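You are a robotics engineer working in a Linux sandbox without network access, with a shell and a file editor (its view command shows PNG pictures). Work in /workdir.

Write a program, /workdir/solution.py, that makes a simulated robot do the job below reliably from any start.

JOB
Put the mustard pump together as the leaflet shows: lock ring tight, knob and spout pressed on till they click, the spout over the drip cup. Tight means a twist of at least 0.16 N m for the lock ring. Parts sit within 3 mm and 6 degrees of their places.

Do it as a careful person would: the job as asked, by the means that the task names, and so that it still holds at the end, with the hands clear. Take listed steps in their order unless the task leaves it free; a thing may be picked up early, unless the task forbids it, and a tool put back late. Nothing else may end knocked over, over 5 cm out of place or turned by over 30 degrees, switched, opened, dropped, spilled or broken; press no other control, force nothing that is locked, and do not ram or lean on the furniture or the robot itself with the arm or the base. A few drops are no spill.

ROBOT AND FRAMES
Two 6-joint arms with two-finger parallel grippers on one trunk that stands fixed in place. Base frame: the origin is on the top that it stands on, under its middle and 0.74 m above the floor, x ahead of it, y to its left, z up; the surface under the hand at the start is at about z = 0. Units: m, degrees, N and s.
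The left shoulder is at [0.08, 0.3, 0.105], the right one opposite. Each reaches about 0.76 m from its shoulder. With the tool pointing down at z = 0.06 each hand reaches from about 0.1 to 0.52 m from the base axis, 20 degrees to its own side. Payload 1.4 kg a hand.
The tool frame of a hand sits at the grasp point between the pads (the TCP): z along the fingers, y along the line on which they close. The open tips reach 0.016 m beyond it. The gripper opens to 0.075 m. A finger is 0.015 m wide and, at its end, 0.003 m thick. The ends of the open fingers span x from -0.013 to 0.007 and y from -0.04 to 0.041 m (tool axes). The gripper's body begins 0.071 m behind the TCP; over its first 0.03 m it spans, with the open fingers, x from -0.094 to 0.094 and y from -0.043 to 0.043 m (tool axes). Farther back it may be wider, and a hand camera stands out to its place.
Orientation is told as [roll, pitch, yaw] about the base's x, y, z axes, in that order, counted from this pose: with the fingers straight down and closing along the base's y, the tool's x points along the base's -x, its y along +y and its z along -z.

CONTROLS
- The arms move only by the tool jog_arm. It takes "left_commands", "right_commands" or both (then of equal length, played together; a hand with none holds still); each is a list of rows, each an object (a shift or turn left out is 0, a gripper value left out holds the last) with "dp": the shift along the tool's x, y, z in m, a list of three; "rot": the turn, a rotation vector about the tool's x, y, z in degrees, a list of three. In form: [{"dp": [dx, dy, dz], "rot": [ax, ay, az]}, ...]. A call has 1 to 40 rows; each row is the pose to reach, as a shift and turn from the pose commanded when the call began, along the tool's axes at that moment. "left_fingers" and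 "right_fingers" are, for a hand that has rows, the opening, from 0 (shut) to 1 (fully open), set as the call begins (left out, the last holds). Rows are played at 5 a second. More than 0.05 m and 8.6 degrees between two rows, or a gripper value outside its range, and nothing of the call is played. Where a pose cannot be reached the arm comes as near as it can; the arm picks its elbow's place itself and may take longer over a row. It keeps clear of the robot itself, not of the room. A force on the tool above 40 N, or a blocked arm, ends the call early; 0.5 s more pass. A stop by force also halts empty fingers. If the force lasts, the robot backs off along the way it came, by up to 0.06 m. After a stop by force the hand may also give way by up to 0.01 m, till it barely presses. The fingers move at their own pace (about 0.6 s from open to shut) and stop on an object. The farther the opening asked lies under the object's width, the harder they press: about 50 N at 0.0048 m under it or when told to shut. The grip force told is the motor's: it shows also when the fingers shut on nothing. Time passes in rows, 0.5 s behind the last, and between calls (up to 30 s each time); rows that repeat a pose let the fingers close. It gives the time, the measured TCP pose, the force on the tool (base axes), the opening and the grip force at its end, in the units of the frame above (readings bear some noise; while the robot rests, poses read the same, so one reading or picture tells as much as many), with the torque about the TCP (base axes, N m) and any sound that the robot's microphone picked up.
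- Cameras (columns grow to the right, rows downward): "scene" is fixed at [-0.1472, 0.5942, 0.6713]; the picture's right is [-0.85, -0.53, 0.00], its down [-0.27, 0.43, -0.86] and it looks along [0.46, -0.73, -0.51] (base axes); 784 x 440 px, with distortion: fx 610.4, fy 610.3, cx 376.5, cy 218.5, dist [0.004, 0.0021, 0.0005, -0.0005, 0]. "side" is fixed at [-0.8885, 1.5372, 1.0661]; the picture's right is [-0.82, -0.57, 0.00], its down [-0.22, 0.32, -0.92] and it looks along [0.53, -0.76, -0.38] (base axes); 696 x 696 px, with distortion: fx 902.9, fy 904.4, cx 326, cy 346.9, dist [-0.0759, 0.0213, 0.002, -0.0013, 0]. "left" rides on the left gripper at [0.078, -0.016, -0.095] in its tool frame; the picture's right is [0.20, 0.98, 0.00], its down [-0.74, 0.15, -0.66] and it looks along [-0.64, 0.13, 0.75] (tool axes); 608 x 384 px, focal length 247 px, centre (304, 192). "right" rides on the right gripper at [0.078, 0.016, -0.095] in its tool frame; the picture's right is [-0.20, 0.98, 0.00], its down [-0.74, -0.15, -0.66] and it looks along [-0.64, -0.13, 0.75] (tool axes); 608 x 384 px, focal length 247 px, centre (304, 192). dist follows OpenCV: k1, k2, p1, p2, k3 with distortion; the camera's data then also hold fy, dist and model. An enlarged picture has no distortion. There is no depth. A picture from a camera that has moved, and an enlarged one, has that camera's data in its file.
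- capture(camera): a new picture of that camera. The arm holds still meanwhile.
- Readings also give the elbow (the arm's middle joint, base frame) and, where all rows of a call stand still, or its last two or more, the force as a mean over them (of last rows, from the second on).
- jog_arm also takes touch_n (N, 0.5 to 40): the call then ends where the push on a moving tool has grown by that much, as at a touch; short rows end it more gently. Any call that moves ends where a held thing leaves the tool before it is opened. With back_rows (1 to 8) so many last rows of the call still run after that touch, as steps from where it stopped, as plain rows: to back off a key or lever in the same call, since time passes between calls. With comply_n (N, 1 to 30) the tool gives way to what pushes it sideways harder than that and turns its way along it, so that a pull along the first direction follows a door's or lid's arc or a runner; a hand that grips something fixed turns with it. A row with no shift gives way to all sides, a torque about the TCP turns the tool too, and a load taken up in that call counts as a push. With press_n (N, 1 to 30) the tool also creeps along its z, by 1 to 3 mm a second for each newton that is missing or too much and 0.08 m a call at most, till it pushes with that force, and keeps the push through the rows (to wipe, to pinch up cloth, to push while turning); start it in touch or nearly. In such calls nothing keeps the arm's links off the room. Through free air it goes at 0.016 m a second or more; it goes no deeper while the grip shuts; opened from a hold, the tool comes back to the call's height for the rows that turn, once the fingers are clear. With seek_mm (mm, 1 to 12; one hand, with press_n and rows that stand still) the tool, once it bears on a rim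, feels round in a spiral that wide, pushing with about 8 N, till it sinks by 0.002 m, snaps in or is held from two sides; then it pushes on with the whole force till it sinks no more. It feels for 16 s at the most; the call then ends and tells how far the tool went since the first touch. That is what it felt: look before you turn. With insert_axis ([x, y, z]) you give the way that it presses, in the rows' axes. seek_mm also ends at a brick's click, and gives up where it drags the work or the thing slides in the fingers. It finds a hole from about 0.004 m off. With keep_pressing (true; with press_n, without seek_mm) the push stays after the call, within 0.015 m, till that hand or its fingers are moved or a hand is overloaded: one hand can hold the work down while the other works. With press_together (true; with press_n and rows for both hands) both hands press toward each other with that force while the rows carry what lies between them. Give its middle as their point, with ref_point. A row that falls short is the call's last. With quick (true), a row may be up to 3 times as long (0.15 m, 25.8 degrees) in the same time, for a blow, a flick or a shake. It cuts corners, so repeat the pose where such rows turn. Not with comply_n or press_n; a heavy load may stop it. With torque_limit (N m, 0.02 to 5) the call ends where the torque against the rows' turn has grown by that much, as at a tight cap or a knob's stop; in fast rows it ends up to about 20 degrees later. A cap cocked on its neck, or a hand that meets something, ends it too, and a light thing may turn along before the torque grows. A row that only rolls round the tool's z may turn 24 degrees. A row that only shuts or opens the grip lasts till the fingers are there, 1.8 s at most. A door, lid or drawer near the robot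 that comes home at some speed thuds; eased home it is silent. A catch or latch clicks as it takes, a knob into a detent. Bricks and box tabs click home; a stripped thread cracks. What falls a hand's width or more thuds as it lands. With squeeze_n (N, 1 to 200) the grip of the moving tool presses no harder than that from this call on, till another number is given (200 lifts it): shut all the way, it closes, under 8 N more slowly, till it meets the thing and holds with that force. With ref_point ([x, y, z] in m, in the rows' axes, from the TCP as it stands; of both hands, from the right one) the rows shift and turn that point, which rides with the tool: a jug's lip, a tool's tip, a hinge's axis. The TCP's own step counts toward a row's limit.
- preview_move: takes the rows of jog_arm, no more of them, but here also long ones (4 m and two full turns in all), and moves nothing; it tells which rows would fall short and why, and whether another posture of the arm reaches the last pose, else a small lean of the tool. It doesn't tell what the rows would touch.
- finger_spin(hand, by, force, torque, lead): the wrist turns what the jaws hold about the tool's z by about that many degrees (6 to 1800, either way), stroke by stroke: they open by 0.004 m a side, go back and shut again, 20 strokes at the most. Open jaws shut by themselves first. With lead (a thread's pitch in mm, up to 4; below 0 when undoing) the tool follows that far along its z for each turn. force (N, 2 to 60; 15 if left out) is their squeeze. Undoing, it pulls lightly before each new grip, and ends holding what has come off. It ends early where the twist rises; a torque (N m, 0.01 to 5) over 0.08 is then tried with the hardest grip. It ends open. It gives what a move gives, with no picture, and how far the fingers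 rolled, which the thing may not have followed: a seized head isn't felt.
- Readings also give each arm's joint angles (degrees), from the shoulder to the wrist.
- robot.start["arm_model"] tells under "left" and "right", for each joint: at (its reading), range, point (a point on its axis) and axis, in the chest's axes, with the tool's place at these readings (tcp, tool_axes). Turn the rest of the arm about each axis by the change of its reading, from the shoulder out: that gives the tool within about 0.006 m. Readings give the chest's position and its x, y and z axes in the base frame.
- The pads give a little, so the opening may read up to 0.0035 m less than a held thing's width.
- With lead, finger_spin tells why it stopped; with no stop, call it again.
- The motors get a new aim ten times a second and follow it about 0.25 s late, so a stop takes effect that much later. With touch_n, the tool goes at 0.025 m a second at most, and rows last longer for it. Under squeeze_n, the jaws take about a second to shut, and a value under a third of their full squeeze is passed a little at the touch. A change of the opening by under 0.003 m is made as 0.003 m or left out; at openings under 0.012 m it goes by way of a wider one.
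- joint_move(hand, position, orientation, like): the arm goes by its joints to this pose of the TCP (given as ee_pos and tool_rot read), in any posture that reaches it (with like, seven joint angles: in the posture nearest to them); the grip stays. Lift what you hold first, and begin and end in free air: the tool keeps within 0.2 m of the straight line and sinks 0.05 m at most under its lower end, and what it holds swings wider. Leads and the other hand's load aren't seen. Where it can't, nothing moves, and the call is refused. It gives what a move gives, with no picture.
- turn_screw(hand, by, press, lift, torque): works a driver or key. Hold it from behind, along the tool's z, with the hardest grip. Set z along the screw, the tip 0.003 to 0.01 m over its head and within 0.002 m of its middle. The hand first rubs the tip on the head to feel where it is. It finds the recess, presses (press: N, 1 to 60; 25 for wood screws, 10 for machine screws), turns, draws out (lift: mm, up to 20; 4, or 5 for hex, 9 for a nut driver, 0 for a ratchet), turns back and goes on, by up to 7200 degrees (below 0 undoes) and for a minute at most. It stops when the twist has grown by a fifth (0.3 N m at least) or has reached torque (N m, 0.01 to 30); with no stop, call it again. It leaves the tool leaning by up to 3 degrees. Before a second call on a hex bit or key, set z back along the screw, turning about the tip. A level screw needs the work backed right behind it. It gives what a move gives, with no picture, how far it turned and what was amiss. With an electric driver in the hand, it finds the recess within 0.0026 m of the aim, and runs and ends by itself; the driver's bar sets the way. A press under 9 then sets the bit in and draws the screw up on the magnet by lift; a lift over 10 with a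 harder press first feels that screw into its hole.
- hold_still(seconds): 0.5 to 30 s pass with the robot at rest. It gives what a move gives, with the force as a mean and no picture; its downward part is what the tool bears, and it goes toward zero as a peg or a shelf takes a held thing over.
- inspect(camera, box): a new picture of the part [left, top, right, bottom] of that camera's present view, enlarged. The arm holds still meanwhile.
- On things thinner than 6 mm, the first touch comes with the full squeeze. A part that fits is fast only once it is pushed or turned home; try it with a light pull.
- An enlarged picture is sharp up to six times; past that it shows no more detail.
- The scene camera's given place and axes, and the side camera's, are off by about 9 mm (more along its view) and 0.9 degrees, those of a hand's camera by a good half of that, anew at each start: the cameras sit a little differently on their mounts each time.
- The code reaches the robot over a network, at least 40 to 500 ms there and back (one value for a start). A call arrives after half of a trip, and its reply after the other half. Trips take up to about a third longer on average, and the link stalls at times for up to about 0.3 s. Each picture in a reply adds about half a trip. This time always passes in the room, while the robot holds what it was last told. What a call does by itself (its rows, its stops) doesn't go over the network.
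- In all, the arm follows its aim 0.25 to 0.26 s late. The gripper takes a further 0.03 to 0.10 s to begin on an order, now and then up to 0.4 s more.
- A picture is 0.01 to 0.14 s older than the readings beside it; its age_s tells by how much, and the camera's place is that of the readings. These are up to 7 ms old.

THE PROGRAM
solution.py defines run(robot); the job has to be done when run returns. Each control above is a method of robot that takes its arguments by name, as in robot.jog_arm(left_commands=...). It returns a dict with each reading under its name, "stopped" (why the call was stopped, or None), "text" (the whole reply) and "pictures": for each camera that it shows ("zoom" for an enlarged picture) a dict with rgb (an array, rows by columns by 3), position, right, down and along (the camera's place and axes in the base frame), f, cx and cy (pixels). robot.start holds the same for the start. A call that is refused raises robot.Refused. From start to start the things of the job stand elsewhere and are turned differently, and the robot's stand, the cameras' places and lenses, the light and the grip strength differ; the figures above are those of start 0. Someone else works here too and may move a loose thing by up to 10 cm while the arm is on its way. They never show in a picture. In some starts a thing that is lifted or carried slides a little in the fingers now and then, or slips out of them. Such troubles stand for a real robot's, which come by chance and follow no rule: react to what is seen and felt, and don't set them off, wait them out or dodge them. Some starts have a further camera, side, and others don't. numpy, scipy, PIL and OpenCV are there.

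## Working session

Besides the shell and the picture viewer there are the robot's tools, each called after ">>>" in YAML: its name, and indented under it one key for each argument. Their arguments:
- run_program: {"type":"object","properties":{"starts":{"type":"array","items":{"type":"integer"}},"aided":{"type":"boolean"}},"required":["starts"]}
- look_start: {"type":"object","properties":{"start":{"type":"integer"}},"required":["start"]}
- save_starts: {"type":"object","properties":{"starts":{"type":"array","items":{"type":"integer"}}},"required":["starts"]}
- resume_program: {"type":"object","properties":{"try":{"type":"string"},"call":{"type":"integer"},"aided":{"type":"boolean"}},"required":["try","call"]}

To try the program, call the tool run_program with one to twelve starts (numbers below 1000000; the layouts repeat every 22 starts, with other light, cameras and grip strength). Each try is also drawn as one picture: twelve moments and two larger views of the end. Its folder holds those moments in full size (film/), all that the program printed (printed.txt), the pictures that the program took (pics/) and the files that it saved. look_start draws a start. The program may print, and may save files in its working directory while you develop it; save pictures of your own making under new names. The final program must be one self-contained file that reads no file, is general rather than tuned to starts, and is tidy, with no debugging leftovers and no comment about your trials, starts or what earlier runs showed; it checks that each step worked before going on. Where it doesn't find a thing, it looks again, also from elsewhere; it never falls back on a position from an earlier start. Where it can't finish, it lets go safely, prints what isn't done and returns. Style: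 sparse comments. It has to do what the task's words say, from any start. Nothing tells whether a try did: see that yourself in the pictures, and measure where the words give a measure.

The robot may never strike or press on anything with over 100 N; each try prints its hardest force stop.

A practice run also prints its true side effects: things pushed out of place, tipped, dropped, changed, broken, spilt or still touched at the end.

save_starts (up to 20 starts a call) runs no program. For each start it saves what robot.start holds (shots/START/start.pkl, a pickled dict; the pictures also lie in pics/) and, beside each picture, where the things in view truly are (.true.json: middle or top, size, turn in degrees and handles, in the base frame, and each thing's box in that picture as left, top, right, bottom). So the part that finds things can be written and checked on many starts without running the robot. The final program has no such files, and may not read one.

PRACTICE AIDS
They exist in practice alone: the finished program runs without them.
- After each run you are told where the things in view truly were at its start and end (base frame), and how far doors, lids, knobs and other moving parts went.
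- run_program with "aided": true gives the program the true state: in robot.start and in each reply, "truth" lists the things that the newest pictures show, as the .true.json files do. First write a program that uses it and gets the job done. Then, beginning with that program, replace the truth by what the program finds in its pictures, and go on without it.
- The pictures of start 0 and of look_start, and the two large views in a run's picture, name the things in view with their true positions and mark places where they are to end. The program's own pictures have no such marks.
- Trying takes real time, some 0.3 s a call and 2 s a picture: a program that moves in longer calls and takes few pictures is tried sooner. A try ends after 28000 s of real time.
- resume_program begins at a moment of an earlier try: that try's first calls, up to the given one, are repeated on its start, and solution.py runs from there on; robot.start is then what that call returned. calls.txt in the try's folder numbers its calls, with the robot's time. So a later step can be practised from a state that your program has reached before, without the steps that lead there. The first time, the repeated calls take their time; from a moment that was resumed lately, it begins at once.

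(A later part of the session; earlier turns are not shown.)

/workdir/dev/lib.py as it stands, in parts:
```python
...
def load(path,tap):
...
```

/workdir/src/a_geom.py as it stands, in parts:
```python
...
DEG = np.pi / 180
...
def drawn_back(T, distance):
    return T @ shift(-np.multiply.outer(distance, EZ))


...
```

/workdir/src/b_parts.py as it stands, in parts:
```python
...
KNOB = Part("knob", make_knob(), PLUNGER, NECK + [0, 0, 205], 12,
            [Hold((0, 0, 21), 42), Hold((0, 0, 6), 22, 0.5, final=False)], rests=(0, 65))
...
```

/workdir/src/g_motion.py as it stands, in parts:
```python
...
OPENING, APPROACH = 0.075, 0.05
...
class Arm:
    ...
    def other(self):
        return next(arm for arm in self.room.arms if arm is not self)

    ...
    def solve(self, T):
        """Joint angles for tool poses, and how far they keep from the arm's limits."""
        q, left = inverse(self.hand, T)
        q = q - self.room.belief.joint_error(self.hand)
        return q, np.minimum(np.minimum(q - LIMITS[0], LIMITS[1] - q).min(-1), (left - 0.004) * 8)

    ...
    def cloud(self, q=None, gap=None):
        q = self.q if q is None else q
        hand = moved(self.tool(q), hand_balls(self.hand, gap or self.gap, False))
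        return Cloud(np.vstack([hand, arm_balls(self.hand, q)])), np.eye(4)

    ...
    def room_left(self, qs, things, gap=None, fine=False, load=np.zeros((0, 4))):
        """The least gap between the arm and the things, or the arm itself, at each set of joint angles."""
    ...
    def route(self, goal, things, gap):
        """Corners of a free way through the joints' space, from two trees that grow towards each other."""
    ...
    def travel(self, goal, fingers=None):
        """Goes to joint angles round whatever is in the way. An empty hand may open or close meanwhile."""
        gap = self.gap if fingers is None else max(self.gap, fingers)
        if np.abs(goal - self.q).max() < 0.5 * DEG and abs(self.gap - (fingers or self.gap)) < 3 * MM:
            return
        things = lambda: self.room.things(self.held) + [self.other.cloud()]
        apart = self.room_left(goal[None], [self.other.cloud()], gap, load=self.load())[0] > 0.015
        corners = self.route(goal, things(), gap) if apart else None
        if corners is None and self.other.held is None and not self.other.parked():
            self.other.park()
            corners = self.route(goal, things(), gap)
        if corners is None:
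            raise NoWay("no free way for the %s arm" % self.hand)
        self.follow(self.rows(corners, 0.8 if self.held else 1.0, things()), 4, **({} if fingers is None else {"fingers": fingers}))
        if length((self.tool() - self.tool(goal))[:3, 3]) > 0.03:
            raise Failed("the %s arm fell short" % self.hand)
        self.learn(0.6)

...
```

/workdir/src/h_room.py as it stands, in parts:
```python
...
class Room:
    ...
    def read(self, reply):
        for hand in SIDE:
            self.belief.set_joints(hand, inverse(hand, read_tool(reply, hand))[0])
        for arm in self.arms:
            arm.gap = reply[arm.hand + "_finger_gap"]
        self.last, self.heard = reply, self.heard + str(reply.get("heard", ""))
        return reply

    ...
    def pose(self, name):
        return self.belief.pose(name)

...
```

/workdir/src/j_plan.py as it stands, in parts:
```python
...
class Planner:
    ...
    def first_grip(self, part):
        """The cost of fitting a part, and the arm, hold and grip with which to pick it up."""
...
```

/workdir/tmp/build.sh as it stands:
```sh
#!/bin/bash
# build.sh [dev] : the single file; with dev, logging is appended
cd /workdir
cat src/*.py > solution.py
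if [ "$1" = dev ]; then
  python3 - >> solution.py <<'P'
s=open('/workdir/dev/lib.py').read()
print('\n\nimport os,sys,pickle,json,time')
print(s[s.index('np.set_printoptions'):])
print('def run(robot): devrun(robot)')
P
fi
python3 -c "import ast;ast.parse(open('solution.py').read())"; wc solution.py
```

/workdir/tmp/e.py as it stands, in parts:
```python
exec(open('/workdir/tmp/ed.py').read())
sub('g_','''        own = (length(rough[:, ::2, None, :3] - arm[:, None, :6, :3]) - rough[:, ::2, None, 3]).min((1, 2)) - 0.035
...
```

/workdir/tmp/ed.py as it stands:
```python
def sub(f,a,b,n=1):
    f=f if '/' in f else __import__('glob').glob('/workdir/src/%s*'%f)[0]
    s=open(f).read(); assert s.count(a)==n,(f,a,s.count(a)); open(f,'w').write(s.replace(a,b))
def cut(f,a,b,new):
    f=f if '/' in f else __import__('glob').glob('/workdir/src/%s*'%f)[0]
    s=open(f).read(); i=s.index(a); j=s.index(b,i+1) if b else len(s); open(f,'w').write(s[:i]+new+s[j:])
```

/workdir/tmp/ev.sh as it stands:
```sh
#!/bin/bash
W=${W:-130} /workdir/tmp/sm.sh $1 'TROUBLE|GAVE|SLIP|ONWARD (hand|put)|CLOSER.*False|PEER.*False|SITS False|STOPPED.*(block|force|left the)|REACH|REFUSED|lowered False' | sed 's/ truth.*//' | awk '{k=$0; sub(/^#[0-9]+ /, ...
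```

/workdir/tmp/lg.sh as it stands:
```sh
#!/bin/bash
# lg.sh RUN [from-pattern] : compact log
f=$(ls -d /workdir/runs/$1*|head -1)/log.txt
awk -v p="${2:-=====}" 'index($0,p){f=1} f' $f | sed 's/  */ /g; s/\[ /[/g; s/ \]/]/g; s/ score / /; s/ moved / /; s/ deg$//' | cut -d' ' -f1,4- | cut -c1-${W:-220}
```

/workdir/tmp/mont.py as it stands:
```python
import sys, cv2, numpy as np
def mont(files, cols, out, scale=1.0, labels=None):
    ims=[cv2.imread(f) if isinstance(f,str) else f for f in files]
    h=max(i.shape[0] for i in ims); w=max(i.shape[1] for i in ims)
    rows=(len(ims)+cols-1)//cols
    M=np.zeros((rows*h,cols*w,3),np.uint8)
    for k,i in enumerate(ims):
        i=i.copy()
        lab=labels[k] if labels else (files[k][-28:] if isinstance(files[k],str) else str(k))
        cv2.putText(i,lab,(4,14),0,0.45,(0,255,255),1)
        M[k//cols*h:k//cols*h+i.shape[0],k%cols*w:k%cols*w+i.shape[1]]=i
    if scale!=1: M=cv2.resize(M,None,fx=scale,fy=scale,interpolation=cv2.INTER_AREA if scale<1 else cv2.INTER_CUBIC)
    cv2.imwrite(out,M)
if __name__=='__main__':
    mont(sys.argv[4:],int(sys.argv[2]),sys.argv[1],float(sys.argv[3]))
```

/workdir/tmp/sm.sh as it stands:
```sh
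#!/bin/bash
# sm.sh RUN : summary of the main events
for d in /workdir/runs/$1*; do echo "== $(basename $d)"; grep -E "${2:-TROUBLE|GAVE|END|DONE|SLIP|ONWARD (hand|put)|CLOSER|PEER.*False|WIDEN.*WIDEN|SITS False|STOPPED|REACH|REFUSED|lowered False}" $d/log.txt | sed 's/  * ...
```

View /workdir/runs/049_start141/film.png

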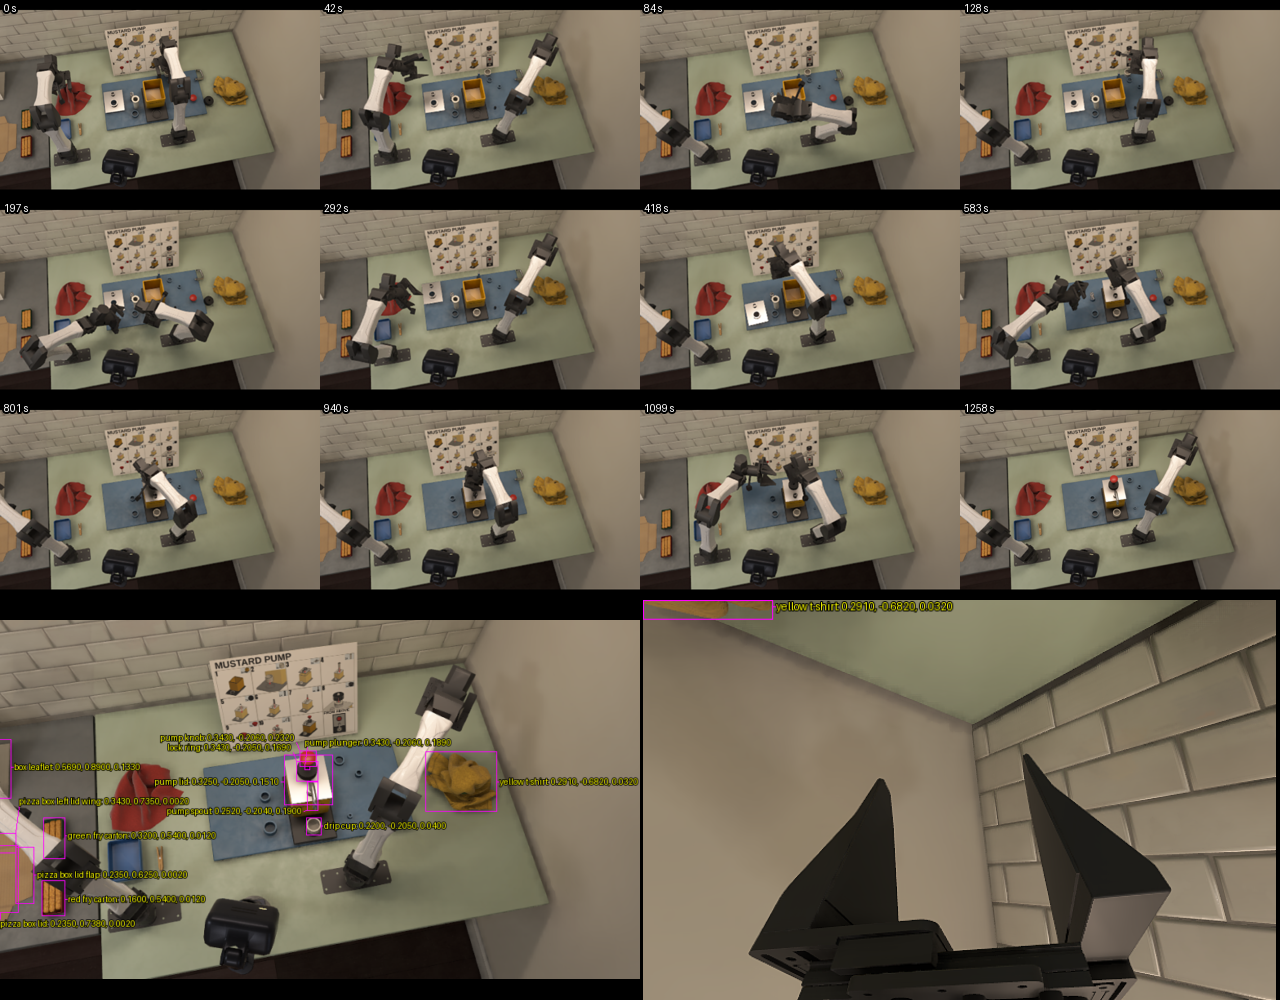

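```bash
cd /workdir && cat > tmp/r1.py <<'E'
exec(open('/workdir/dev/lib.py').read())
job=load('/workdir/runs/049_start141/s_lockring.pkl',None)
room=job.room
cost,arm,hold,G=job.plan.first_grip(KNOB)
print(cost,arm.hand)
goal=arm.solve(drawn_back(room.pose(KNOB)@G,APPROACH))[0]; print(goal/DEG, arm.q/DEG)
things=room.things()+[arm.other.cloud()]
gap=hold.open
for s,T in things:
    print(type(s).__name__, (s.lo*1e3).round(), (s.hi*1e3).round(), arm.room_left(np.array([arm.q,goal]),[(s,T)],gap)*1e3)
print('none',arm.room_left(np.array([arm.q,goal]),[],gap)*1e3)
import time
for i in range(6):
    t=time.time(); r=arm.route(goal,things,gap); print(None if r is None else (np.array(r)/DEG).round(), time.time()-t)
E
python3 tmp/r1.py
```

```text
1.2971120450150033 right
[-23.6  -35.69 144.75  34.46 105.35  23.39] [ 17.43 -15.51  97.55  65.26  90.25   2.03]
Shape [ -500. -1500.  -100.] [1200. 1500.    0.] [40.   11.83]
Shape [-235.  -52.  -10.] [ 52.  52. 681.] [40.   11.83]
Shape [ -55. -100.    0.] [ 55. 100. 140.] [40.   11.83]
Shape [ -55. -100.    0.] [ 55. 100. 140.] [40.   11.83]
Shape [  -1. -213.   -3.] [150. 213. 303.] [40.   11.83]
Cloud [-122. -501.   -0.] [168. 438. 120.] [40.   11.83]
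Shape [  385. -1500.     0.] [ 900. 1500. 1500.] [40.   11.83]
Shape [ -200. -1000.     0.] [ 400. -490.  115.] [40.   11.83]
Shape [-200.  430.    0.] [ 400. 1000.   55.] [40.   11.83]
Shape [-150. -300.    0.] [150. 300.  37.] [40.   11.83]
Shape [-145.  -65.    0.] [ 75.  65. 130.] [40.   11.83]
Shape [-21. -21.   1.] [21. 21. 32.] [40.   11.83]
Shape [-67. -57.   0.] [67. 57. 34.] [39.2  11.83]
Shape [-21. -21.   0.] [ 21.  21. 128.] [31.91 11.83]
Shape [-7. -7.  0.] [ 7.  7. 14.] [40.   11.83]
Shape [-10. -10.   0.] [10. 10. 90.] [40.   11.83]
Shape [-11. -11.   0.] [11. 11. 80.] [15.53 11.83]
Shape [-28. -28.   0.] [28. 28. 23.] [25.52 11.83]
Shape [-21. -21.   0.] [21. 21. 31.] [40.   11.83]
Shape [-69. -11.   0.] [11. 11. 77.] [40.   11.83]
Cloud [ 52. 285. 191.] [470. 633. 515.] [40.   11.83]
none [40.   11.83]
[[ 12. -18.  92.  73.  95.   9.]
 [-24. -36. 145.  34. 105.  23.]] 0.08975720405578613
[[  4. -35. 104.  58.  67.   8.]
 [-24. -36. 145.  34. 105.  23.]] 0.08600401878356934
[[ 13. -35. 102.  66. 100.  12.]
 [-24. -36. 145.  34. 105.  23.]] 0.08504486083984375
[[  9. -19.  88.  75.  93.   6.]
 [-24. -36. 145.  34. 105.  23.]] 0.08627510070800781
[[ -1. -20.  73.  85.  81. -14.]
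 [-24. -36. 145.  34. 105.  23.]] 0.09049558639526367
[[  7. -33. 108.  68. 108.  22.]
 [-24. -36. 145.  34. 105.  23.]] 0.0791468620300293
```

```bash
cd /workdir && cat > tmp/e1.py <<'E'
exec(open('/workdir/tmp/ed.py').read())
sub('g_','''        apart = self.room_left(goal[None], [self.other.cloud()], gap, load=self.load())[0] > 0.015
        corners = self.route(goal, things(), gap) if apart else None
''','''        shared, alone = (self.room_left(goal[None], some, gap, load=self.load())[0] for some in ([self.other.cloud()], []))
        corners = self.route(goal, things(), gap) if shared >= min(alone, 0.015) else None
''')
E
python3 tmp/e1.py && tmp/build.sh dev; W=150 tmp/lg.sh 049_start142 | awk '{n=substr($1,2)+0} (n>=280&&n<=325)'
```

```text
  2406  15569 127147 solution.py
#280 grip l 22.7 0.0
#281 glide l z 238.0 [1.22 -1.64 3.43] F [0.3, -0.4, -1.8] T [-0.06, 0.01, 0.0]
#284 obs l:lid 0.68/181 1.4 | l:arrel 0.92/82 0.3 | r:well 0.96!/10 0.5 | r:lid 0.73/230 0.3 | r:arrel 0.95/84 0.2 | s:well 0.55/30 0.8 | s:lid 0.72/1
#284 SITS True aside 1.2 h 0.8
#284 DONE plunger [19.0 -0.0 137.5] yaw 150.0 lean 0.5 None
#284 SAVED s_plunger
#284 ===== lock ring
#284 GRASP lock ring right 0 tilt 49 [244.5 -529.4 9.1] yaw 179.4 lean 27.1
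#286 travel r [-21 -16 138 35 135 75] [1.37 1.11 -3.25]
#288 obs r:board 1.00/49 2.6 | r: ring 0.37!/135 5.1
#288 TROUBLE Failed the lock ring is not where it was None
#292 obs r: ring 0.40!/136 7.1
#292 travel l [-40 15 65 60 90 0] [0.9 1.25 3.11]
#294 travel r [-70 -14 107 78 55 86] [-0.67 -0.48 -0.14]
#296 obs r:well 0.69/261 4.9 | r:board 0.77/216 0.8 | r:well 0.72/250 0.2
#296 travel r [-62 -9 91 81 87 76] [0.39 -0.81 1.42]
#298 obs r:board 0.82/60 3.8
#298 travel r [-40 5 80 70 86 112] [-0.51 0.52 1.55]
#300 obs r:well 0.98/29 1.7 | r:board 0.78/160 0.4 | r:well 0.97/30 0.2
#300 travel r [-40 15 65 60 90 0] [0.46 -0.11 1.45]
#302 obs s:well 0.43/262 0.2 | s:board 0.73/379 0.3 | s:well 0.44/262 0.1
#302 travel r [-53 -15 100 79 84 -8] [0.09 0.58 -0.32]
#305 obs r:board 0.69/153 5.5
#305 travel r [-46 3 80 79 92 64] [0.16 -1.63 -0.17]
#308 obs r:board 0.88/61 3.8
#308 travel r [-113 -14 106 76 48 80] [-0.46 0.24 -0.74]
#310 obs r:well 0.97/40 4.4 | r:board 0.60/171 0.7 | r:well 0.97/40 0.1
#310 CLOSER lock ring True
#310 FOUND [('ring', [245, -524, 19], 29)]
#310 GRASP lock ring right 0 tilt 50 [249.1 -527.8 9.3] yaw -143.6 lean 29.3
#311 travel r [-47 -42 158 10 97 29] [0.07 0.54 0.57]
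#313 obs r:board 0.99/58 2.5 | r: ring 0.34!/142 1.4
#313 TROUBLE Failed the lock ring is not where it was None
#318 obs r: ring 0.36!/137 5.4
#318 travel r [-63 -19 104 55 91 107] [0.15 1.86 2.66]
#320 obs r:board 0.83/57 3.9
#320 travel r [-41 -12 94 76 90 98] [-0.04 -0.46 -2.2]
#322 obs r:well 0.91/25 1.7 | r:board 0.88/94 0.2 | r:well 0.92/25 0.0
#322 travel r [-65 -6 89 77 97 -82] [1.15 -0.05 -0.29]
#324 obs r:well 0.69/50 4.3 | r:board 0.78/105 0.9 | r:well 0.94/36 0.1
#324 travel r [-40 15 65 60 90 0] [-0.73 -0.17 1.41]
```

>>> run_program:
  starts: [154,156,157,166,171,175,177,180]

```text
start 154: the simulator could not run this start; take another

start 156: the program ran to its end; ended at 1157 s after 503 calls; force stops 0; side effects: none; picture: runs/050_start156/film.png
truly, at the start (base frame, m): drip cup middle [0.465, -0.569, 0.023], turned -70.0 degrees; pump lid middle [0.379, -0.004, 0.029], turned -35.0 degrees; pump barrel middle [0.161, 0.041, 0.018], turned -120.0 degrees; valve ball middle [0.29, -0.37, 0.03], turned 90.0 degrees; pump spring middle [0.39, -0.13, 0.057], turned -90.0 degrees; pump plunger middle [0.478, -0.441, 0.052], turned 104.0 degrees; lock ring middle [0.264, -0.484, 0.024], turned -134.0 degrees; pump knob middle [0.34, -0.552, 0.028], turned 169.0 degrees; pump spout middle [0.38, -0.389, 0.021], turned 120.0 degrees; red napkin middle [0.481, 0.226, 0.018], its own corners [[0.499, 0.219, 0.008], [0.533, 0.145, 0.01], [0.459, 0.111, 0.001], [0.379, 0.328, 0.001]], 33% lying open; blue peg tin middle [0.27, 0.29, 0.015], turned -90.0 degrees; clothes peg middle [0.26, 0.195, 0.006], turned -90.0 degrees; green fry carton middle [0.37, 0.49, 0.012], turned -90.0 degrees; yellow t-shirt middle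 [0.341, -0.732, 0.032], its own corners (two of the hem, then the upper outer ends) [[0.345, -0.811, 0.001], [0.337, -0.739, 0.001], [0.439, -0.683, 0.001], [0.264, -0.787, 0.001]], the middle of its top edge [0.363, -0.648, 0.005], 21% lying open; red fry carton middle [0.21, 0.49, 0.012], turned -90.0 degrees; pizza box lid flap middle [0.285, 0.575, 0.002], turned to 0.0 degrees (shut 90.0, open 0.0)
truly, at the end (base frame, m): drip cup middle [0.273, -0.259, 0.04], turned -32.0 degrees; pump lid middle [0.378, -0.257, 0.151], turned -88.0 degrees; pump barrel middle [0.397, -0.257, 0.112], turned 55.0 degrees; valve ball middle [0.397, -0.257, 0.061], turned 145.0 degrees; pump spring middle [0.397, -0.257, 0.104], turned -88.0 degrees; pump plunger middle [0.397, -0.256, 0.189], turned 127.0 degrees; lock ring middle [0.396, -0.256, 0.169], turned -119.0 degrees; pump knob middle [0.397, -0.256, 0.233], turned -138.0 degrees; pump spout middle [0.305, -0.258, 0.19], turned -90.0 degrees; green fry carton middle [0.37, 0.49, 0.012], turned -90.0 degrees; pizza box lid flap middle [0.285, 0.575, 0.002], turned to 0.0 degrees (shut 90.0, open 0.0); yellow t-shirt middle [0.341, -0.732, 0.032], its own corners (two of the hem, then the upper outer ends) [[0.345, -0.811, 0.001], [0.337, -0.739, 0.001], [0.439, -0.683, 0.001], [0.264, -0.787, 0.001]], the middle of its top edge [0.363, -0.648, 0.005], 21% lying open; pizza box lid middle [0.285, 0.688, 0.002], turned to 0.0 degrees (shut 90.0, open 0.0); red fry carton middle [0.21, 0.49, 0.012], turned -90.0 degrees; pizza box right lid wing middle [0.177, 0.685, 0.002], turned to 0.0 degrees (shut 90.0, open 0.0); blue peg tin middle [0.27, 0.29, 0.015], turned -90.0 degrees
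truly, parts that move: pizza box lid flap turns from 90 (shut) to 0 (open) degrees: 0 at the start, 0 to 0 on the way, 0 at the end; pizza box left lid wing turns from 90 (shut) to 0 (open) degrees: 0 at the start, 0 to 0 on the way, 0 at the end; pizza box lid turns from 90 (shut) to 0 (open) degrees: 0 at the start, 0 to 0 on the way, 0 at the end; pizza box right lid wing turns from 90 (shut) to 0 (open) degrees: 0 at the start, 0 to 0 on the way, 0 at the end; pizza box left back ear turns from 90 (shut) to 0 (open) degrees: 0 at the start, 0 to 0 on the way, 0 at the end
left []

start 157: the program ran to its end; ended at 1174 s after 523 calls; force stops 0; side effects: none; picture: runs/050_start157/film.png
truly, at the start (base frame, m): drip cup middle [0.5, -0.265, 0.028], turned 77.0 degrees; pump lid middle [0.461, 0.231, 0.029], turned -175.0 degrees; pump barrel middle [0.191, -0.026, 0.064], turned -102.0 degrees; valve ball middle [0.29, -0.17, 0.03], turned 90.0 degrees; pump spring middle [0.39, 0.07, 0.057], turned -90.0 degrees; pump plunger middle [0.516, -0.147, 0.052], turned -64.0 degrees; lock ring middle [0.202, -0.222, 0.018], turned 97.0 degrees; pump knob middle [0.469, -0.342, 0.028], turned 57.0 degrees; pump spout middle [0.388, -0.225, 0.051], turned -90.0 degrees; red napkin middle [0.481, 0.426, 0.018], its own corners [[0.499, 0.419, 0.008], [0.533, 0.345, 0.01], [0.459, 0.311, 0.001], [0.379, 0.528, 0.001]], 33% lying open; clothes peg middle [0.26, 0.395, 0.006], turned -90.0 degrees; mustard well middle [0.34, -0.055, 0.077], turned -90.0 degrees; blue peg tin middle [0.27, 0.49, 0.015], turned -90.0 degrees; yellow t-shirt middle [0.341, -0.532, 0.032], its own corners (two of the hem, then the upper outer ends) [[0.345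, -0.611, 0.001], [0.337, -0.539, 0.001], [0.439, -0.483, 0.001], [0.264, -0.587, 0.001]], the middle of its top edge [0.363, -0.448, 0.005], 21% lying open; blue drying board middle [0.375, -0.055, 0.019], turned -90.0 degrees; pump leaflet middle [0.648, -0.018, 0.133], turned -90.0 degrees
truly, at the end (base frame, m): drip cup middle [0.271, -0.054, 0.04], turned 96.0 degrees; pump lid middle [0.375, -0.055, 0.151], turned -91.0 degrees; pump barrel middle [0.393, -0.055, 0.112], turned -121.0 degrees; valve ball middle [0.393, -0.055, 0.061], turned 72.0 degrees; pump spring middle [0.392, -0.054, 0.104], turned -99.0 degrees; pump plunger middle [0.393, -0.054, 0.189], turned -51.0 degrees; lock ring middle [0.393, -0.055, 0.169], turned 103.0 degrees; pump knob middle [0.393, -0.054, 0.232], turned 96.0 degrees; pump spout middle [0.303, -0.053, 0.19], turned -91.0 degrees; yellow t-shirt middle [0.341, -0.532, 0.032], its own corners (two of the hem, then the upper outer ends) [[0.345, -0.611, 0.001], [0.337, -0.539, 0.001], [0.439, -0.483, 0.001], [0.264, -0.587, 0.001]], the middle of its top edge [0.363, -0.448, 0.005], 21% lying open; blue peg tin middle [0.27, 0.49, 0.015], turned -90.0 degrees; red napkin middle [0.481, 0.426, 0.018], its own corners [[0.499, 0.419, 0.008], [0.533, 0.345, 0.01], [0.459, 0.311, 0.001], [0.379, 0.528, 0.001]], 33% lying open; clothes peg middle [0.26, 0.395, 0.006], turned -90.0 degrees
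truly, parts that move: pizza box lid flap turns from 90 (shut) to 0 (open) degrees: 0 at the start, 0 to 0 on the way, 0 at the end; pizza box right lid wing turns from 90 (shut) to 0 (open) degrees: 0 at the start, 0 to 0 on the way, 0 at the end
left []

start 166: the simulator could not run this start; take another

start 171: the program ran to its end; ended at 1419 s after 584 calls; force stops 0; side effects: none; picture: runs/050_start171/film.png
truly, at the start (base frame, m): drip cup middle [0.511, -0.218, 0.028], turned -55.0 degrees; pump lid middle [0.48, 0.145, 0.026], turned 91.0 degrees; pump barrel middle [0.161, 0.091, 0.018], turned 69.0 degrees; valve ball middle [0.29, -0.27, 0.03], turned 90.0 degrees; pump spring middle [0.39, -0.03, 0.057], turned -90.0 degrees; pump plunger middle [0.565, -0.101, 0.035], turned -128.0 degrees; lock ring middle [0.323, -0.484, 0.012], turned 34.0 degrees; pump knob middle [0.483, -0.36, 0.028], turned -63.0 degrees; pump spout middle [0.41, -0.277, 0.021], turned 26.0 degrees; red napkin middle [0.481, 0.326, 0.018], its own corners [[0.499, 0.319, 0.008], [0.533, 0.245, 0.01], [0.459, 0.211, 0.001], [0.379, 0.428, 0.001]], 33% lying open; mustard well middle [0.34, -0.155, 0.077], turned -90.0 degrees; clothes peg middle [0.26, 0.295, 0.006], turned -90.0 degrees; blue drying board middle [0.375, -0.155, 0.019], turned -90.0 degrees; blue peg tin middle [0.27, 0.39, 0.015], turned -90.0 degrees; pump leaflet middle [0.664, -0.188, 0.133], turned -89.0 degrees; green fry carton middle [0.37, 0.59, 0.012], turned -90.0 degrees
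truly, at the end (base frame, m): drip cup middle [0.27, -0.156, 0.04], turned -165.0 degrees; pump lid middle [0.376, -0.155, 0.151], turned -90.0 degrees; pump barrel middle [0.394, -0.155, 0.112], turned -1.0 degrees; valve ball middle [0.394, -0.155, 0.061], turned -108.0 degrees; pump spring middle [0.393, -0.154, 0.104], turned -67.0 degrees; pump plunger middle [0.394, -0.155, 0.189], turned -113.0 degrees; lock ring middle [0.394, -0.155, 0.169], turned 89.0 degrees; pump knob middle [0.394, -0.155, 0.232], turned -34.0 degrees; pump spout middle [0.303, -0.155, 0.19], turned -91.0 degrees; yellow t-shirt middle [0.341, -0.632, 0.032], its own corners (two of the hem, then the upper outer ends) [[0.345, -0.711, 0.001], [0.337, -0.639, 0.001], [0.439, -0.583, 0.001], [0.264, -0.687, 0.001]], the middle of its top edge [0.363, -0.548, 0.005], 21% lying open; blue peg tin middle [0.27, 0.39, 0.015], turned -90.0 degrees; red napkin middle [0.481, 0.326, 0.018], its own corners [[0.499, 0.319, 0.008], [0.533, 0.245, 0.01], [0.459, 0.211, 0.001], [0.379, 0.428, 0.001]], 33% lying open; clothes peg middle [0.26, 0.295, 0.006], turned -90.0 degrees
truly, parts that move: pizza box lid flap turns from 90 (shut) to 0 (open) degrees: 0 at the start, 0 to 0 on the way, 0 at the end; pizza box left lid wing turns from 90 (shut) to 0 (open) degrees: 0 at the start, 0 to 0 on the way, 0 at the end; pizza box lid turns from 90 (shut) to 0 (open) degrees: 0 at the start, 0 to 0 on the way, 0 at the end; pizza box right lid wing turns from 90 (shut) to 0 (open) degrees: 0 at the start, 0 to 0 on the way, 0 at the end; pizza box back wall turns from 90 (shut) to 0 (open) degrees: -0 at the start, -0 to -0 on the way, -0 at the end
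left []

start 175: the program ran to its end; ended at 1250 s after 556 calls; force stops 0; side effects: none; picture: runs/050_start175/film.png
truly, at the start (base frame, m): drip cup middle [0.371, -0.423, 0.028], turned 11.0 degrees; pump lid middle [0.45, 0.042, 0.029], turned 57.0 degrees; pump barrel middle [0.138, -0.069, 0.018], turned 90.0 degrees; valve ball middle [0.29, -0.32, 0.03], turned 90.0 degrees; pump spring middle [0.39, -0.08, 0.057], turned -90.0 degrees; pump plunger middle [0.511, -0.124, 0.052], turned -75.0 degrees; lock ring middle [0.272, -0.517, 0.02], turned -33.0 degrees; pump knob middle [0.356, -0.497, 0.028], turned 94.0 degrees; pump spout middle [0.411, -0.326, 0.021], turned -107.0 degrees; red napkin middle [0.481, 0.276, 0.018], its own corners [[0.499, 0.269, 0.008], [0.533, 0.195, 0.01], [0.459, 0.161, 0.001], [0.379, 0.378, 0.001]], 33% lying open; blue peg tin middle [0.27, 0.34, 0.015], turned -90.0 degrees; clothes peg middle [0.26, 0.245, 0.006], turned -90.0 degrees; mustard well middle [0.34, -0.205, 0.077], turned -90.0 degrees; blue drying board middle [0.375, -0.205, 0.019], turned -90.0 degrees; green fry carton middle [0.37, 0.54, 0.012], turned -90.0 degrees; yellow t-shirt middle [0.341, -0.682, 0.032], its own corners (two of the hem, then the upper outer ends) [[0.345, -0.761, 0.001], [0.337, -0.689, 0.001], [0.439, -0.633, 0.001], [0.264, -0.737, 0.001]], the middle of its top edge [0.363, -0.598, 0.005], 21% lying open
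truly, at the end (base frame, m): drip cup middle [0.271, -0.205, 0.04], turned -105.0 degrees; pump lid middle [0.375, -0.205, 0.151], turned -91.0 degrees; pump barrel middle [0.392, -0.205, 0.112], turned 4.0 degrees; valve ball middle [0.392, -0.205, 0.061], turned 48.0 degrees; pump spring middle [0.393, -0.206, 0.104], turned -88.0 degrees; pump plunger middle [0.393, -0.205, 0.189], turned -61.0 degrees; lock ring middle [0.393, -0.205, 0.169], turned 11.0 degrees; pump knob middle [0.393, -0.205, 0.233], turned 143.0 degrees; pump spout middle [0.302, -0.204, 0.19], turned -90.0 degrees; green fry carton middle [0.37, 0.54, 0.012], turned -90.0 degrees; yellow t-shirt middle [0.341, -0.682, 0.032], its own corners (two of the hem, then the upper outer ends) [[0.345, -0.761, 0.001], [0.337, -0.689, 0.001], [0.439, -0.633, 0.001], [0.264, -0.737, 0.001]], the middle of its top edge [0.363, -0.598, 0.005], 21% lying open; pizza box lid flap middle [0.285, 0.625, 0.002], turned to 0.0 degrees (shut 90.0, open 0.0); red fry carton middle [0.21, 0.54, 0.012], turned -90.0 degrees; pizza box lid middle [0.285, 0.738, 0.002], turned to 0.0 degrees (shut 90.0, open 0.0); pizza box right lid wing middle [0.177, 0.735, 0.002], turned to 0.0 degrees (shut 90.0, open 0.0); blue peg tin middle [0.27, 0.34, 0.015], turned -90.0 degrees
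truly, parts that move: pizza box lid flap turns from 90 (shut) to 0 (open) degrees: 0 at the start, 0 to 0 on the way, 0 at the end; pizza box lid turns from 90 (shut) to 0 (open) degrees: 0 at the start, 0 to 0 on the way, 0 at the end; pizza box right lid wing turns from 90 (shut) to 0 (open) degrees: 0 at the start, 0 to 0 on the way, 0 at the end; pizza box left lid wing turns from 90 (shut) to 0 (open) degrees: 0 at the start, 0 to 0 on the way, 0 at the end
left []

start 177: the program ran to its end; ended at 1035 s after 487 calls; force stops 0; side effects: none; picture: runs/050_start177/film.png
truly, at the start (base frame, m): drip cup middle [0.436, -0.462, 0.028], turned 138.0 degrees; pump lid middle [0.344, 0.044, 0.029], turned 159.0 degrees; pump barrel middle [0.147, -0.104, 0.018], turned -83.0 degrees; valve ball middle [0.29, -0.32, 0.03], turned 90.0 degrees; pump spring middle [0.39, -0.08, 0.057], turned -90.0 degrees; pump plunger middle [0.487, -0.221, 0.052], turned -120.0 degrees; lock ring middle [0.308, -0.537, 0.012], turned -2.0 degrees; pump knob middle [0.349, -0.461, 0.028], turned 81.0 degrees; pump spout middle [0.348, -0.4, 0.021], turned -76.0 degrees; red napkin middle [0.481, 0.276, 0.018], its own corners [[0.499, 0.269, 0.008], [0.533, 0.195, 0.01], [0.459, 0.161, 0.001], [0.379, 0.378, 0.001]], 33% lying open; blue peg tin middle [0.27, 0.34, 0.015], turned -90.0 degrees; clothes peg middle [0.26, 0.245, 0.006], turned -90.0 degrees; mustard well middle [0.34, -0.206, 0.077], turned -90.0 degrees; blue drying board middle [0.375, -0.205, 0.019], turned -90.0 degrees; green fry carton middle [0.37, 0.54, 0.012], turned -90.0 degrees; yellow t-shirt middle [0.341, -0.682, 0.032], its own corners (two of the hem, then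 the upper outer ends) [[0.345, -0.761, 0.001], [0.337, -0.689, 0.001], [0.439, -0.633, 0.001], [0.264, -0.737, 0.001]], the middle of its top edge [0.363, -0.598, 0.005], 21% lying open
truly, at the end (base frame, m): drip cup middle [0.271, -0.206, 0.04], turned 158.0 degrees; pump lid middle [0.375, -0.205, 0.151], turned -89.0 degrees; pump barrel middle [0.393, -0.205, 0.112], turned 62.0 degrees; pump spring middle [0.394, -0.206, 0.104], turned -80.0 degrees; pump plunger middle [0.394, -0.205, 0.189], turned -140.0 degrees; lock ring middle [0.393, -0.205, 0.169], turned 54.0 degrees; pump knob middle [0.394, -0.205, 0.233], turned 161.0 degrees; pump spout middle [0.303, -0.205, 0.19], turned -91.0 degrees; yellow t-shirt middle [0.341, -0.682, 0.032], its own corners (two of the hem, then the upper outer ends) [[0.345, -0.761, 0.001], [0.337, -0.689, 0.001], [0.439, -0.633, 0.001], [0.264, -0.737, 0.001]], the middle of its top edge [0.363, -0.598, 0.005], 21% lying open; green fry carton middle [0.37, 0.54, 0.012], turned -90.0 degrees; pizza box lid flap middle [0.285, 0.625, 0.002], turned to 0.0 degrees (shut 90.0, open 0.0); pizza box left lid wing middle [0.393, 0.735, 0.002], turned to 0.0 degrees (shut 90.0, open 0.0); red fry carton middle [0.21, 0.54, 0.012], turned -90.0 degrees; pizza box lid middle [0.285, 0.738, 0.002], turned to 0.0 degrees (shut 90.0, open 0.0); pizza box right lid wing middle [0.177, 0.735, 0.002], turned to 0.0 degrees (shut 90.0, open 0.0); pizza box left back ear middle [0.403, 0.857, 0.002], turned to 0.0 degrees (shut 90.0, open 0.0)
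truly, parts that move: pizza box lid flap turns from 90 (shut) to 0 (open) degrees: 0 at the start, 0 to 0 on the way, 0 at the end; pizza box left lid wing turns from 90 (shut) to 0 (open) degrees: 0 at the start, 0 to 0 on the way, 0 at the end; pizza box lid turns from 90 (shut) to 0 (open) degrees: 0 at the start, 0 to 0 on the way, 0 at the end; pizza box right lid wing turns from 90 (shut) to 0 (open) degrees: 0 at the start, 0 to 0 on the way, 0 at the end; pizza box left back ear turns from 90 (shut) to 0 (open) degrees: 0 at the start, 0 to 0 on the way, 0 at the end
left []

start 180: the program ran to its end; ended at 1178 s after 564 calls; force stops 0; side effects: none; picture: runs/050_start180/film.png
truly, at the start (base frame, m): drip cup middle [0.307, -0.457, 0.028], turned 60.0 degrees; pump lid middle [0.311, 0.02, 0.029], turned 90.0 degrees; pump barrel middle [0.178, -0.083, 0.076], turned 45.0 degrees; valve ball middle [0.24, -0.32, 0.03], turned 90.0 degrees; pump spring middle [0.34, -0.08, 0.057], turned -90.0 degrees; pump plunger middle [0.462, -0.361, 0.052], turned 38.0 degrees; lock ring middle [0.232, -0.462, 0.024], turned 103.0 degrees; pump knob middle [0.381, -0.589, 0.016], turned -144.0 degrees; pump spout middle [0.316, -0.314, 0.021], turned -76.0 degrees; red napkin middle [0.431, 0.276, 0.018], its own corners [[0.449, 0.269, 0.008], [0.483, 0.195, 0.01], [0.409, 0.161, 0.001], [0.329, 0.378, 0.001]], 33% lying open; yellow t-shirt middle [0.291, -0.682, 0.032], its own corners (two of the hem, then the upper outer ends) [[0.295, -0.761, 0.001], [0.287, -0.689, 0.001], [0.389, -0.633, 0.001], [0.214, -0.737, 0.001]], the middle of its top edge [0.313, -0.598, 0.005], 21% lying open; blue peg tin middle [0.22, 0.34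, 0.015], turned -90.0 degrees; clothes peg middle [0.21, 0.245, 0.006], turned -90.0 degrees; green fry carton middle [0.32, 0.54, 0.012], turned -90.0 degrees; mustard well middle [0.29, -0.205, 0.077], turned -90.0 degrees; blue drying board middle [0.325, -0.205, 0.019], turned -90.0 degrees
truly, at the end (base frame, m): drip cup middle [0.221, -0.204, 0.04], turned -52.0 degrees; pump lid middle [0.325, -0.205, 0.151], turned -90.0 degrees; pump barrel middle [0.342, -0.204, 0.112], turned -25.0 degrees; valve ball middle [0.342, -0.204, 0.061], turned 49.0 degrees; pump spring middle [0.343, -0.205, 0.104], turned -90.0 degrees; pump plunger middle [0.343, -0.204, 0.189], turned 69.0 degrees; lock ring middle [0.343, -0.205, 0.169], turned 151.0 degrees; pump knob middle [0.343, -0.204, 0.233], turned -43.0 degrees; pump spout middle [0.252, -0.204, 0.19], turned -91.0 degrees; yellow t-shirt middle [0.291, -0.682, 0.032], its own corners (two of the hem, then the upper outer ends) [[0.295, -0.761, 0.001], [0.287, -0.689, 0.001], [0.389, -0.633, 0.001], [0.214, -0.737, 0.001]], the middle of its top edge [0.313, -0.598, 0.005], 21% lying open; green fry carton middle [0.32, 0.54, 0.012], turned -90.0 degrees; blue peg tin middle [0.22, 0.34, 0.015], turned -90.0 degrees; red napkin middle [0.431, 0.276, 0.018], its own corners [[0.449, 0.269, 0.008], [0.483, 0.195, 0.01], [0.409, 0.161, 0.001], [0.329, 0.378, 0.001]], 33% lying open; mustard well middle [0.29, -0.205, 0.077], turned -90.0 degrees; pump leaflet middle [0.61, -0.236, 0.133], turned -89.0 degrees
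truly, parts that move: pizza box lid flap turns from 90 (shut) to 0 (open) degrees: 0 at the start, 0 to 0 on the way, 0 at the end; pizza box lid turns from 90 (shut) to 0 (open) degrees: 0 at the start, 0 to 0 on the way, 0 at the end; pizza box right lid wing turns from 90 (shut) to 0 (open) degrees: 0 at the start, 0 to 0 on the way, 0 at the end; pizza box left lid wing turns from 90 (shut) to 0 (open) degrees: 0 at the start, 0 to 0 on the way, 0 at the end; pizza box left back ear turns from 90 (shut) to 0 (open) degrees: 0 at the start, 0 to 0 on the way, 0 at the end
left []
```

```bash
cd /workdir && W=150 tmp/ev.sh 050; ls runs/049_start142 | grep -i ring | head -20
```

```text
== 050_start156
#118 STOPPED stopped in row 6 (right hand): the held thing left the tool; the commanded pose is now the
#118 TROUBLE Stopped the right arm was stopped: stopped in row 6 (right hand): the held thing left the tool; the commanded pose is now the measured on
#173 SLIP [-1.15 .09 3.85] .63/93 .74/96 ev 68
#300 SLIP [-.6 -.11 -.99] .80/106 .93/106 ev 217
#447 ONWARD hand_over 8.6
#489 STOPPED stopped in row 4 (left hand): the arm was blocked; the commanded pose is now the measured 
#503 t1157 c82
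== 050_start157
#88 ONWARD put_down 5.3
#274 TROUBLE Failed the lock ring lies otherwise than it seemed None
#458 ONWARD hand_over 6.0
#523 t1174 c83
== 050_start171
#110 ONWARD put_down 5.2
#160 REACH arm can: row 4 (row 4: the arm would meet the robot's body; short by .006 m and .0 degrees)
#160 TROUBLE Stopped the right arm was stopped: out of reach None
#196 SLIP [.46 .47 8.28] .57/99 .69/107 ev 170
#216 lowered False aside 12.5 h 15.2
#216 TROUBLE Failed the barrel does not go in None
#224 SLIP [-8.81 -4.33 -1.17] .58/107 .67/104 ev 80
#515 ONWARD hand_over 8.4
#584 t1418 c93
== 050_start175
#248 SLIP [-.52 .12 -14.7] .39/85 .96/100 ev 2138
#429 ONWARD put_down 9.8
#488 STOPPED stopped in row 4 (left hand): the arm was blocked; the commanded pose is now the measured 
#490 STOPPED stopped in row 6 (left hand): the arm was blocked; the commanded pose is now the measured 
#492 STOPPED stopped in row 7 (left hand): the arm was blocked; the commanded pose is now the measured 
   x2
#496 STOPPED stopped in row 8 (left hand): the arm was blocked; the commanded pose is now the measured 
   x2
#500 STOPPED stopped in row 21 (left hand): the arm was blocked; the commanded pose is now the measured
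#508 SITS False aside 3.2 h 1.0
#556 t1250 c87
== 050_start177
#428 ONWARD hand_over 7.9
#487 t1035 c75
== 050_start180
#84 ONWARD put_down 5.0
#403 ONWARD hand_over 7.9
#444 STOPPED stopped in row 4 (left hand): the arm was blocked; the commanded pose is now the measured 
#446 STOPPED stopped in row 7 (left hand): the arm was blocked; the commanded pose is now the measured 
   x2
#450 STOPPED stopped in row 8 (left hand): the arm was blocked; the commanded pose is now the measured 
#470 ONWARD hand_over 9.5
#472 STOPPED stopped in row 7 (right hand): the held thing left the tool; the commanded pose is now the
#472 TROUBLE Stopped the right arm was stopped: stopped in row 7 (right hand): the held thing left the tool; the commanded pose is now the measured on
#508 ONWARD put_down 9.4
#564 t1178 c111
o194_r_spring.jpg
o197_r_spring.jpg
o200_r_spring.jpg
o203_r_spring.jpg
o205_r_spring.jpg
o208_r_spring.jpg
o213_l_spring.jpg
o213_r_spring.jpg
o217_l_spring.jpg
o217_r_spring.jpg
o226_r_spring.jpg
o288_r_lockring.jpg
o291_r_lockring.jpg
o313_r_lockring.jpg
o316_r_lockring.jpg
o337_r_lockring.jpg
o340_r_lockring.jpg
o342_r_lockring.jpg
o345_r_lockring.jpg
o350_l_lockring.jpg
```

```bash
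cd /workdir && W=170 tmp/lg.sh 050_start175 | awk '{n=substr($1,2)+0} (n>=462&&n<=556)' | grep -v settle; echo; W=170 tmp/lg.sh 050_start180 | awk '{n=substr($1,2)+0} (n>=432&&n<=474)' | grep -v settle
```

```text
#463 obs l:lid 0.80/61 3.2 | l:unger 0.80/28 0.1 | r:well 0.49/47 3.9 | r:lid 0.71/210 1.4 | r:unger 0.77/31 0.2 | s:well 0.94!/20 0.6 | s:lid 0.70/149 1.2 | l:spout 0.65
#468 obs l:lid 0.63/59 5.1 | l:unger 0.59/25 0.8 | r:well 0.50/39 0.1 | r:lid 0.68/206 0.3 | r:unger 0.78/34 0.1 | l:spout 0.72/167 0.2 | WIDEN | r:spout 0.79/183 5.0
#473 obs l:lid 0.73/59 4.6 | l:unger 0.77/23 0.4 | r:well 0.56/38 0.3 | r:lid 0.63/186 0.3 | r:unger 0.79/34 0.1 | l:spout 0.63/153 0.9 | r:spout 0.70/185 1.8
#478 obs l:well 0.95/23 0.1 | l:lid 0.80/56 1.3 | l:unger 0.68/22 0.1 | r:well 0.53/39 0.0 | r:lid 0.67/188 0.2 | r:unger 0.81/34 0.1 | l:spout 0.75/153 0.5 | r:spout 0.7
#480 obs l:well 0.77/23 2.6 | l:lid 0.72/60 1.3 | l:unger 0.65/23 0.3 | r:well 0.53/39 0.1 | r:lid 0.70/191 0.2 | r:unger 0.82/34 0.0 | l:spout 0.73/156 0.3 | r:spout 0.8
#480 lower aside 2.6 h 16.3 end 0.0
#481 glide l z 200.0 [-1.2 -0.04 8.8] F [-0.8, 2.4, -0.8] T [-0.07, -0.06, -0.02]
#483 glide l z 177.8 [0.44 -0.72 17.91] F [1.4, -2.8, 1.5] T [-0.03, 0.05, -0.07]
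#483 lowered True aside 3.1 h 2.2
#488 STOPPED stopped in row 4 (left hand): the arm was blocked; the commanded pose is now the measured 
#490 STOPPED stopped in row 6 (left hand): the arm was blocked; the commanded pose is now the measured 
#492 STOPPED stopped in row 7 (left hand): the arm was blocked; the commanded pose is now the measured 
#494 STOPPED stopped in row 7 (left hand): the arm was blocked; the commanded pose is now the measured 
#496 STOPPED stopped in row 8 (left hand): the arm was blocked; the commanded pose is now the measured 
#498 STOPPED stopped in row 8 (left hand): the arm was blocked; the commanded pose is now the measured 
#500 STOPPED stopped in row 21 (left hand): the arm was blocked; the commanded pose is now the measured
#502 glide l z 193.7 [0.43 -1.94 3.27] F [1.6, -2.5, -1.3] T [-0.18, -0.03, -0.05]
#504 grip l 23.5 0.1
#505 glide l z 193.9 [-1.24 0.02 1.93] F [0.2, -0.9, -0.5] T [0.0, 0.03, 0.05]
#508 obs l:lid 0.85/55 4.7 | l:unger 0.55/22 0.2 | r:well 0.64/32 2.1 | r:lid 0.77/170 0.2 | r:unger 0.75/34 0.1 | s:well 0.99!/18 0.2 | s:lid 0.58/124 0.7 | s:unger 0.91
#508 SITS False aside 3.2 h 1.0
#508 GRASP spout right 0 tilt 25 [331.6 -205.9 152.9] yaw 1.0 lean 2.4
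#509 travel r [25 -8 82 81 101 21] [-0.45 2.9 1.58]
#513 obs r:well 0.93/26 3.1 | r:board 0.70/152 3.4 | r:well 0.80/25 0.5 | r:spout 0.85/141 1.9 | s:spout 0.85/174 0.9
#516 obs r:spout 0.77/140 0.5
#518 obs r:spout 0.82/136 0.3
#518 grip r 11.9 58.9
#519 glide r z 253.7 [-2.25 -1.74 -3.15] F [-3.3, -1.6, -5.2] T [0.01, -0.01, -0.02]
#520 obs r:spout 0.83/116 0.5
#520 SAVED s_held520
#520 ONWARD place 2.4
#521 travel r [22 -3 79 81 99 20] [-1.92 -0.73 -2.57]
#522 travel l [50 10 86 36 59 -61] [0.74 -0.83 7.8]
#528 obs r:well 0.91!/17 3.6 | r:lid 0.74/152 1.3 | l:well 0.48/27 3.0 | l:lid 0.76/188 2.0 | l:unger 0.83/36 0.3 | s:well 0.99!/18 0.5 | s:lid 0.64/146 0.5 | s:unger 0.9
#533 obs r:well 0.86/24 2.6 | r:lid 0.66/152 2.6 | l:well 0.68!/15 0.7 | l:lid 0.76/187 0.7 | l:unger 0.80/36 0.3 | r:spout 0.89/116 0.2 | l:spout 0.80/159 1.2
#535 obs r:well 0.88/27 3.3 | r:lid 0.68/147 2.5 | l:well 0.88!/15 0.8 | l:lid 0.76/187 0.7 | l:unger 0.83/36 0.3 | r:spout 0.86/116 0.2 | l:spout 0.79/158 0.9
#535 lower aside 1.0 h 20.4 end 0.0
#536 glide r z 214.0 [-0.26 0.12 1.34] F [-1.9, -0.8, -2.7] T [-0.02, -0.03, 0.01]
#537 glide r z 203.0 [-0.51 0.49 5.41] F [2.3, 1.2, 6.5] T [-0.03, 0.12, 0.01]
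#537 lowered True aside 0.8 h 1.2
#543 SOUND heard snap
#544 glide r z 204.6 [0.49 0.17 2.7] F [-1.4, -1.0, -1.2] T [-0.16, 0.1, -0.01]
#546 grip r 23.8 0.2
#547 glide r z 253.3 [0.85 0.58 0.35] F [-0.3, -0.7, -0.9] T [0.02, 0.04, 0.02]
#550 obs r:well 0.80/32 4.2 | r:lid 0.67/145 2.2 | r:unger 0.67/21 0.2 | l:well 0.77!/16 1.4 | l:lid 0.82/159 1.4 | l:unger 0.88/36 0.2 | s:well 0.96!/19 0.1 | s:lid 0.72
#550 SITS True aside 0.9 h 0.0
#550 DONE spout [-42.0 1.3 138.8] yaw 0.2 lean 0.4 None
#550 SAVED s_spout
#553 travel l [-40 15 65 60 90 0] [0.31 -1.36 -3.03]
#556 travel r [-40 15 65 60 90 0] [0.26 0. 1.57]
#556 END []

#435 obs l:unger 0.84/45 5.4 | r:lid 0.59/36 4.8 | r:unger 0.72/59 4.9 | s:lid 0.61/47 0.4 | l:knob 0.60/112 0.5 | r:knob 0.87/53 2.8
#437 obs l:unger 0.91/59 1.8 | r:lid 0.44!/32 0.2 | r:unger 0.75/52 0.3 | l:knob 0.54/114 0.1 | r:knob 0.83/57 0.5
#437 lower aside 0.7 h 15.7 end 0.0
#438 glide l z 243.1 [-0.3 -1.07 0.28] F [3.2, -4.1, 0.5] T [0.09, -0.02, -0.03]
#439 glide l z 234.1 [0.27 -1.79 6.92] F [2.4, -3.3, 2.6] T [0.07, 0.03, -0.02]
#439 lowered True aside 2.2 h 3.0
#444 STOPPED stopped in row 4 (left hand): the arm was blocked; the commanded pose is now the measured 
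#446 STOPPED stopped in row 7 (left hand): the arm was blocked; the commanded pose is now the measured 
#448 STOPPED stopped in row 7 (left hand): the arm was blocked; the commanded pose is now the measured 
#450 STOPPED stopped in row 8 (left hand): the arm was blocked; the commanded pose is now the measured 
#450 SOUND heard snap
#452 glide l z 237.1 [1.31 -3.82 3.93] F [-1.4, 1.3, -4.7] T [-0.31, -0.16, -0.06]
#454 grip l 53.6 0.0
#455 glide l z 256.8 [0.18 -0.87 4.03] F [-1.0, 0.9, -0.3] T [-0.1, 0.0, -0.03]
#458 obs l:unger 0.84/34 1.7 | r:lid 0.57/31 0.4 | r:unger 0.67/39 1.5 | s:lid 0.69/36 0.7 | l:knob 0.67/94 4.4 | r:knob 0.87/109 4.0
#458 SITS True aside 0.8 h 0.4
#458 DONE knob [16.9 1.0 205.1] yaw 169.9 lean 0.5 None
#458 SAVED s_knob
#458 ===== spout
#458 GRASP spout right 3 tilt 8 [285.0 -283.1 24.5] yaw -169.4 lean 95.4
#459 travel r [-4 3 112 59 93 -15] [-0.41 1.32 -3.99]
#463 obs r:well 0.63/87 1.3 | r:board 0.76/109 1.0 | r:well 0.67/83 0.2 | r:spout 0.70/197 2.5 | s:spout 0.67/86 0.2
#465 obs r:spout 0.70/196 1.4
#467 obs r:spout 0.73/183 0.4
#467 glide r z 28.0 [-0.48 0.39 0.44] F [0.6, -0.6, 0.5] T [0.05, 0.06, -0.04]
#468 grip r 11.6 55.6
#469 glide r z 73.5 [-1.6 -0.54 -1.79] F [0.0, -0.8, -1.8] T [0.03, -0.02, -0.05]
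#470 obs r:spout 0.60/166 0.8
#470 SAVED s_held470
#470 ONWARD hand_over 9.5
#471 travel l [-40 15 65 60 90 0] [1.66 0.08 0.14]
#472 STOPPED stopped in row 7 (right hand): the held thing left the tool; the commanded pose is now the
#472 TROUBLE Stopped the right arm was stopped: stopped in row 7 (right hand): the held thing left the tool; the commanded pose is now the measured one None
```

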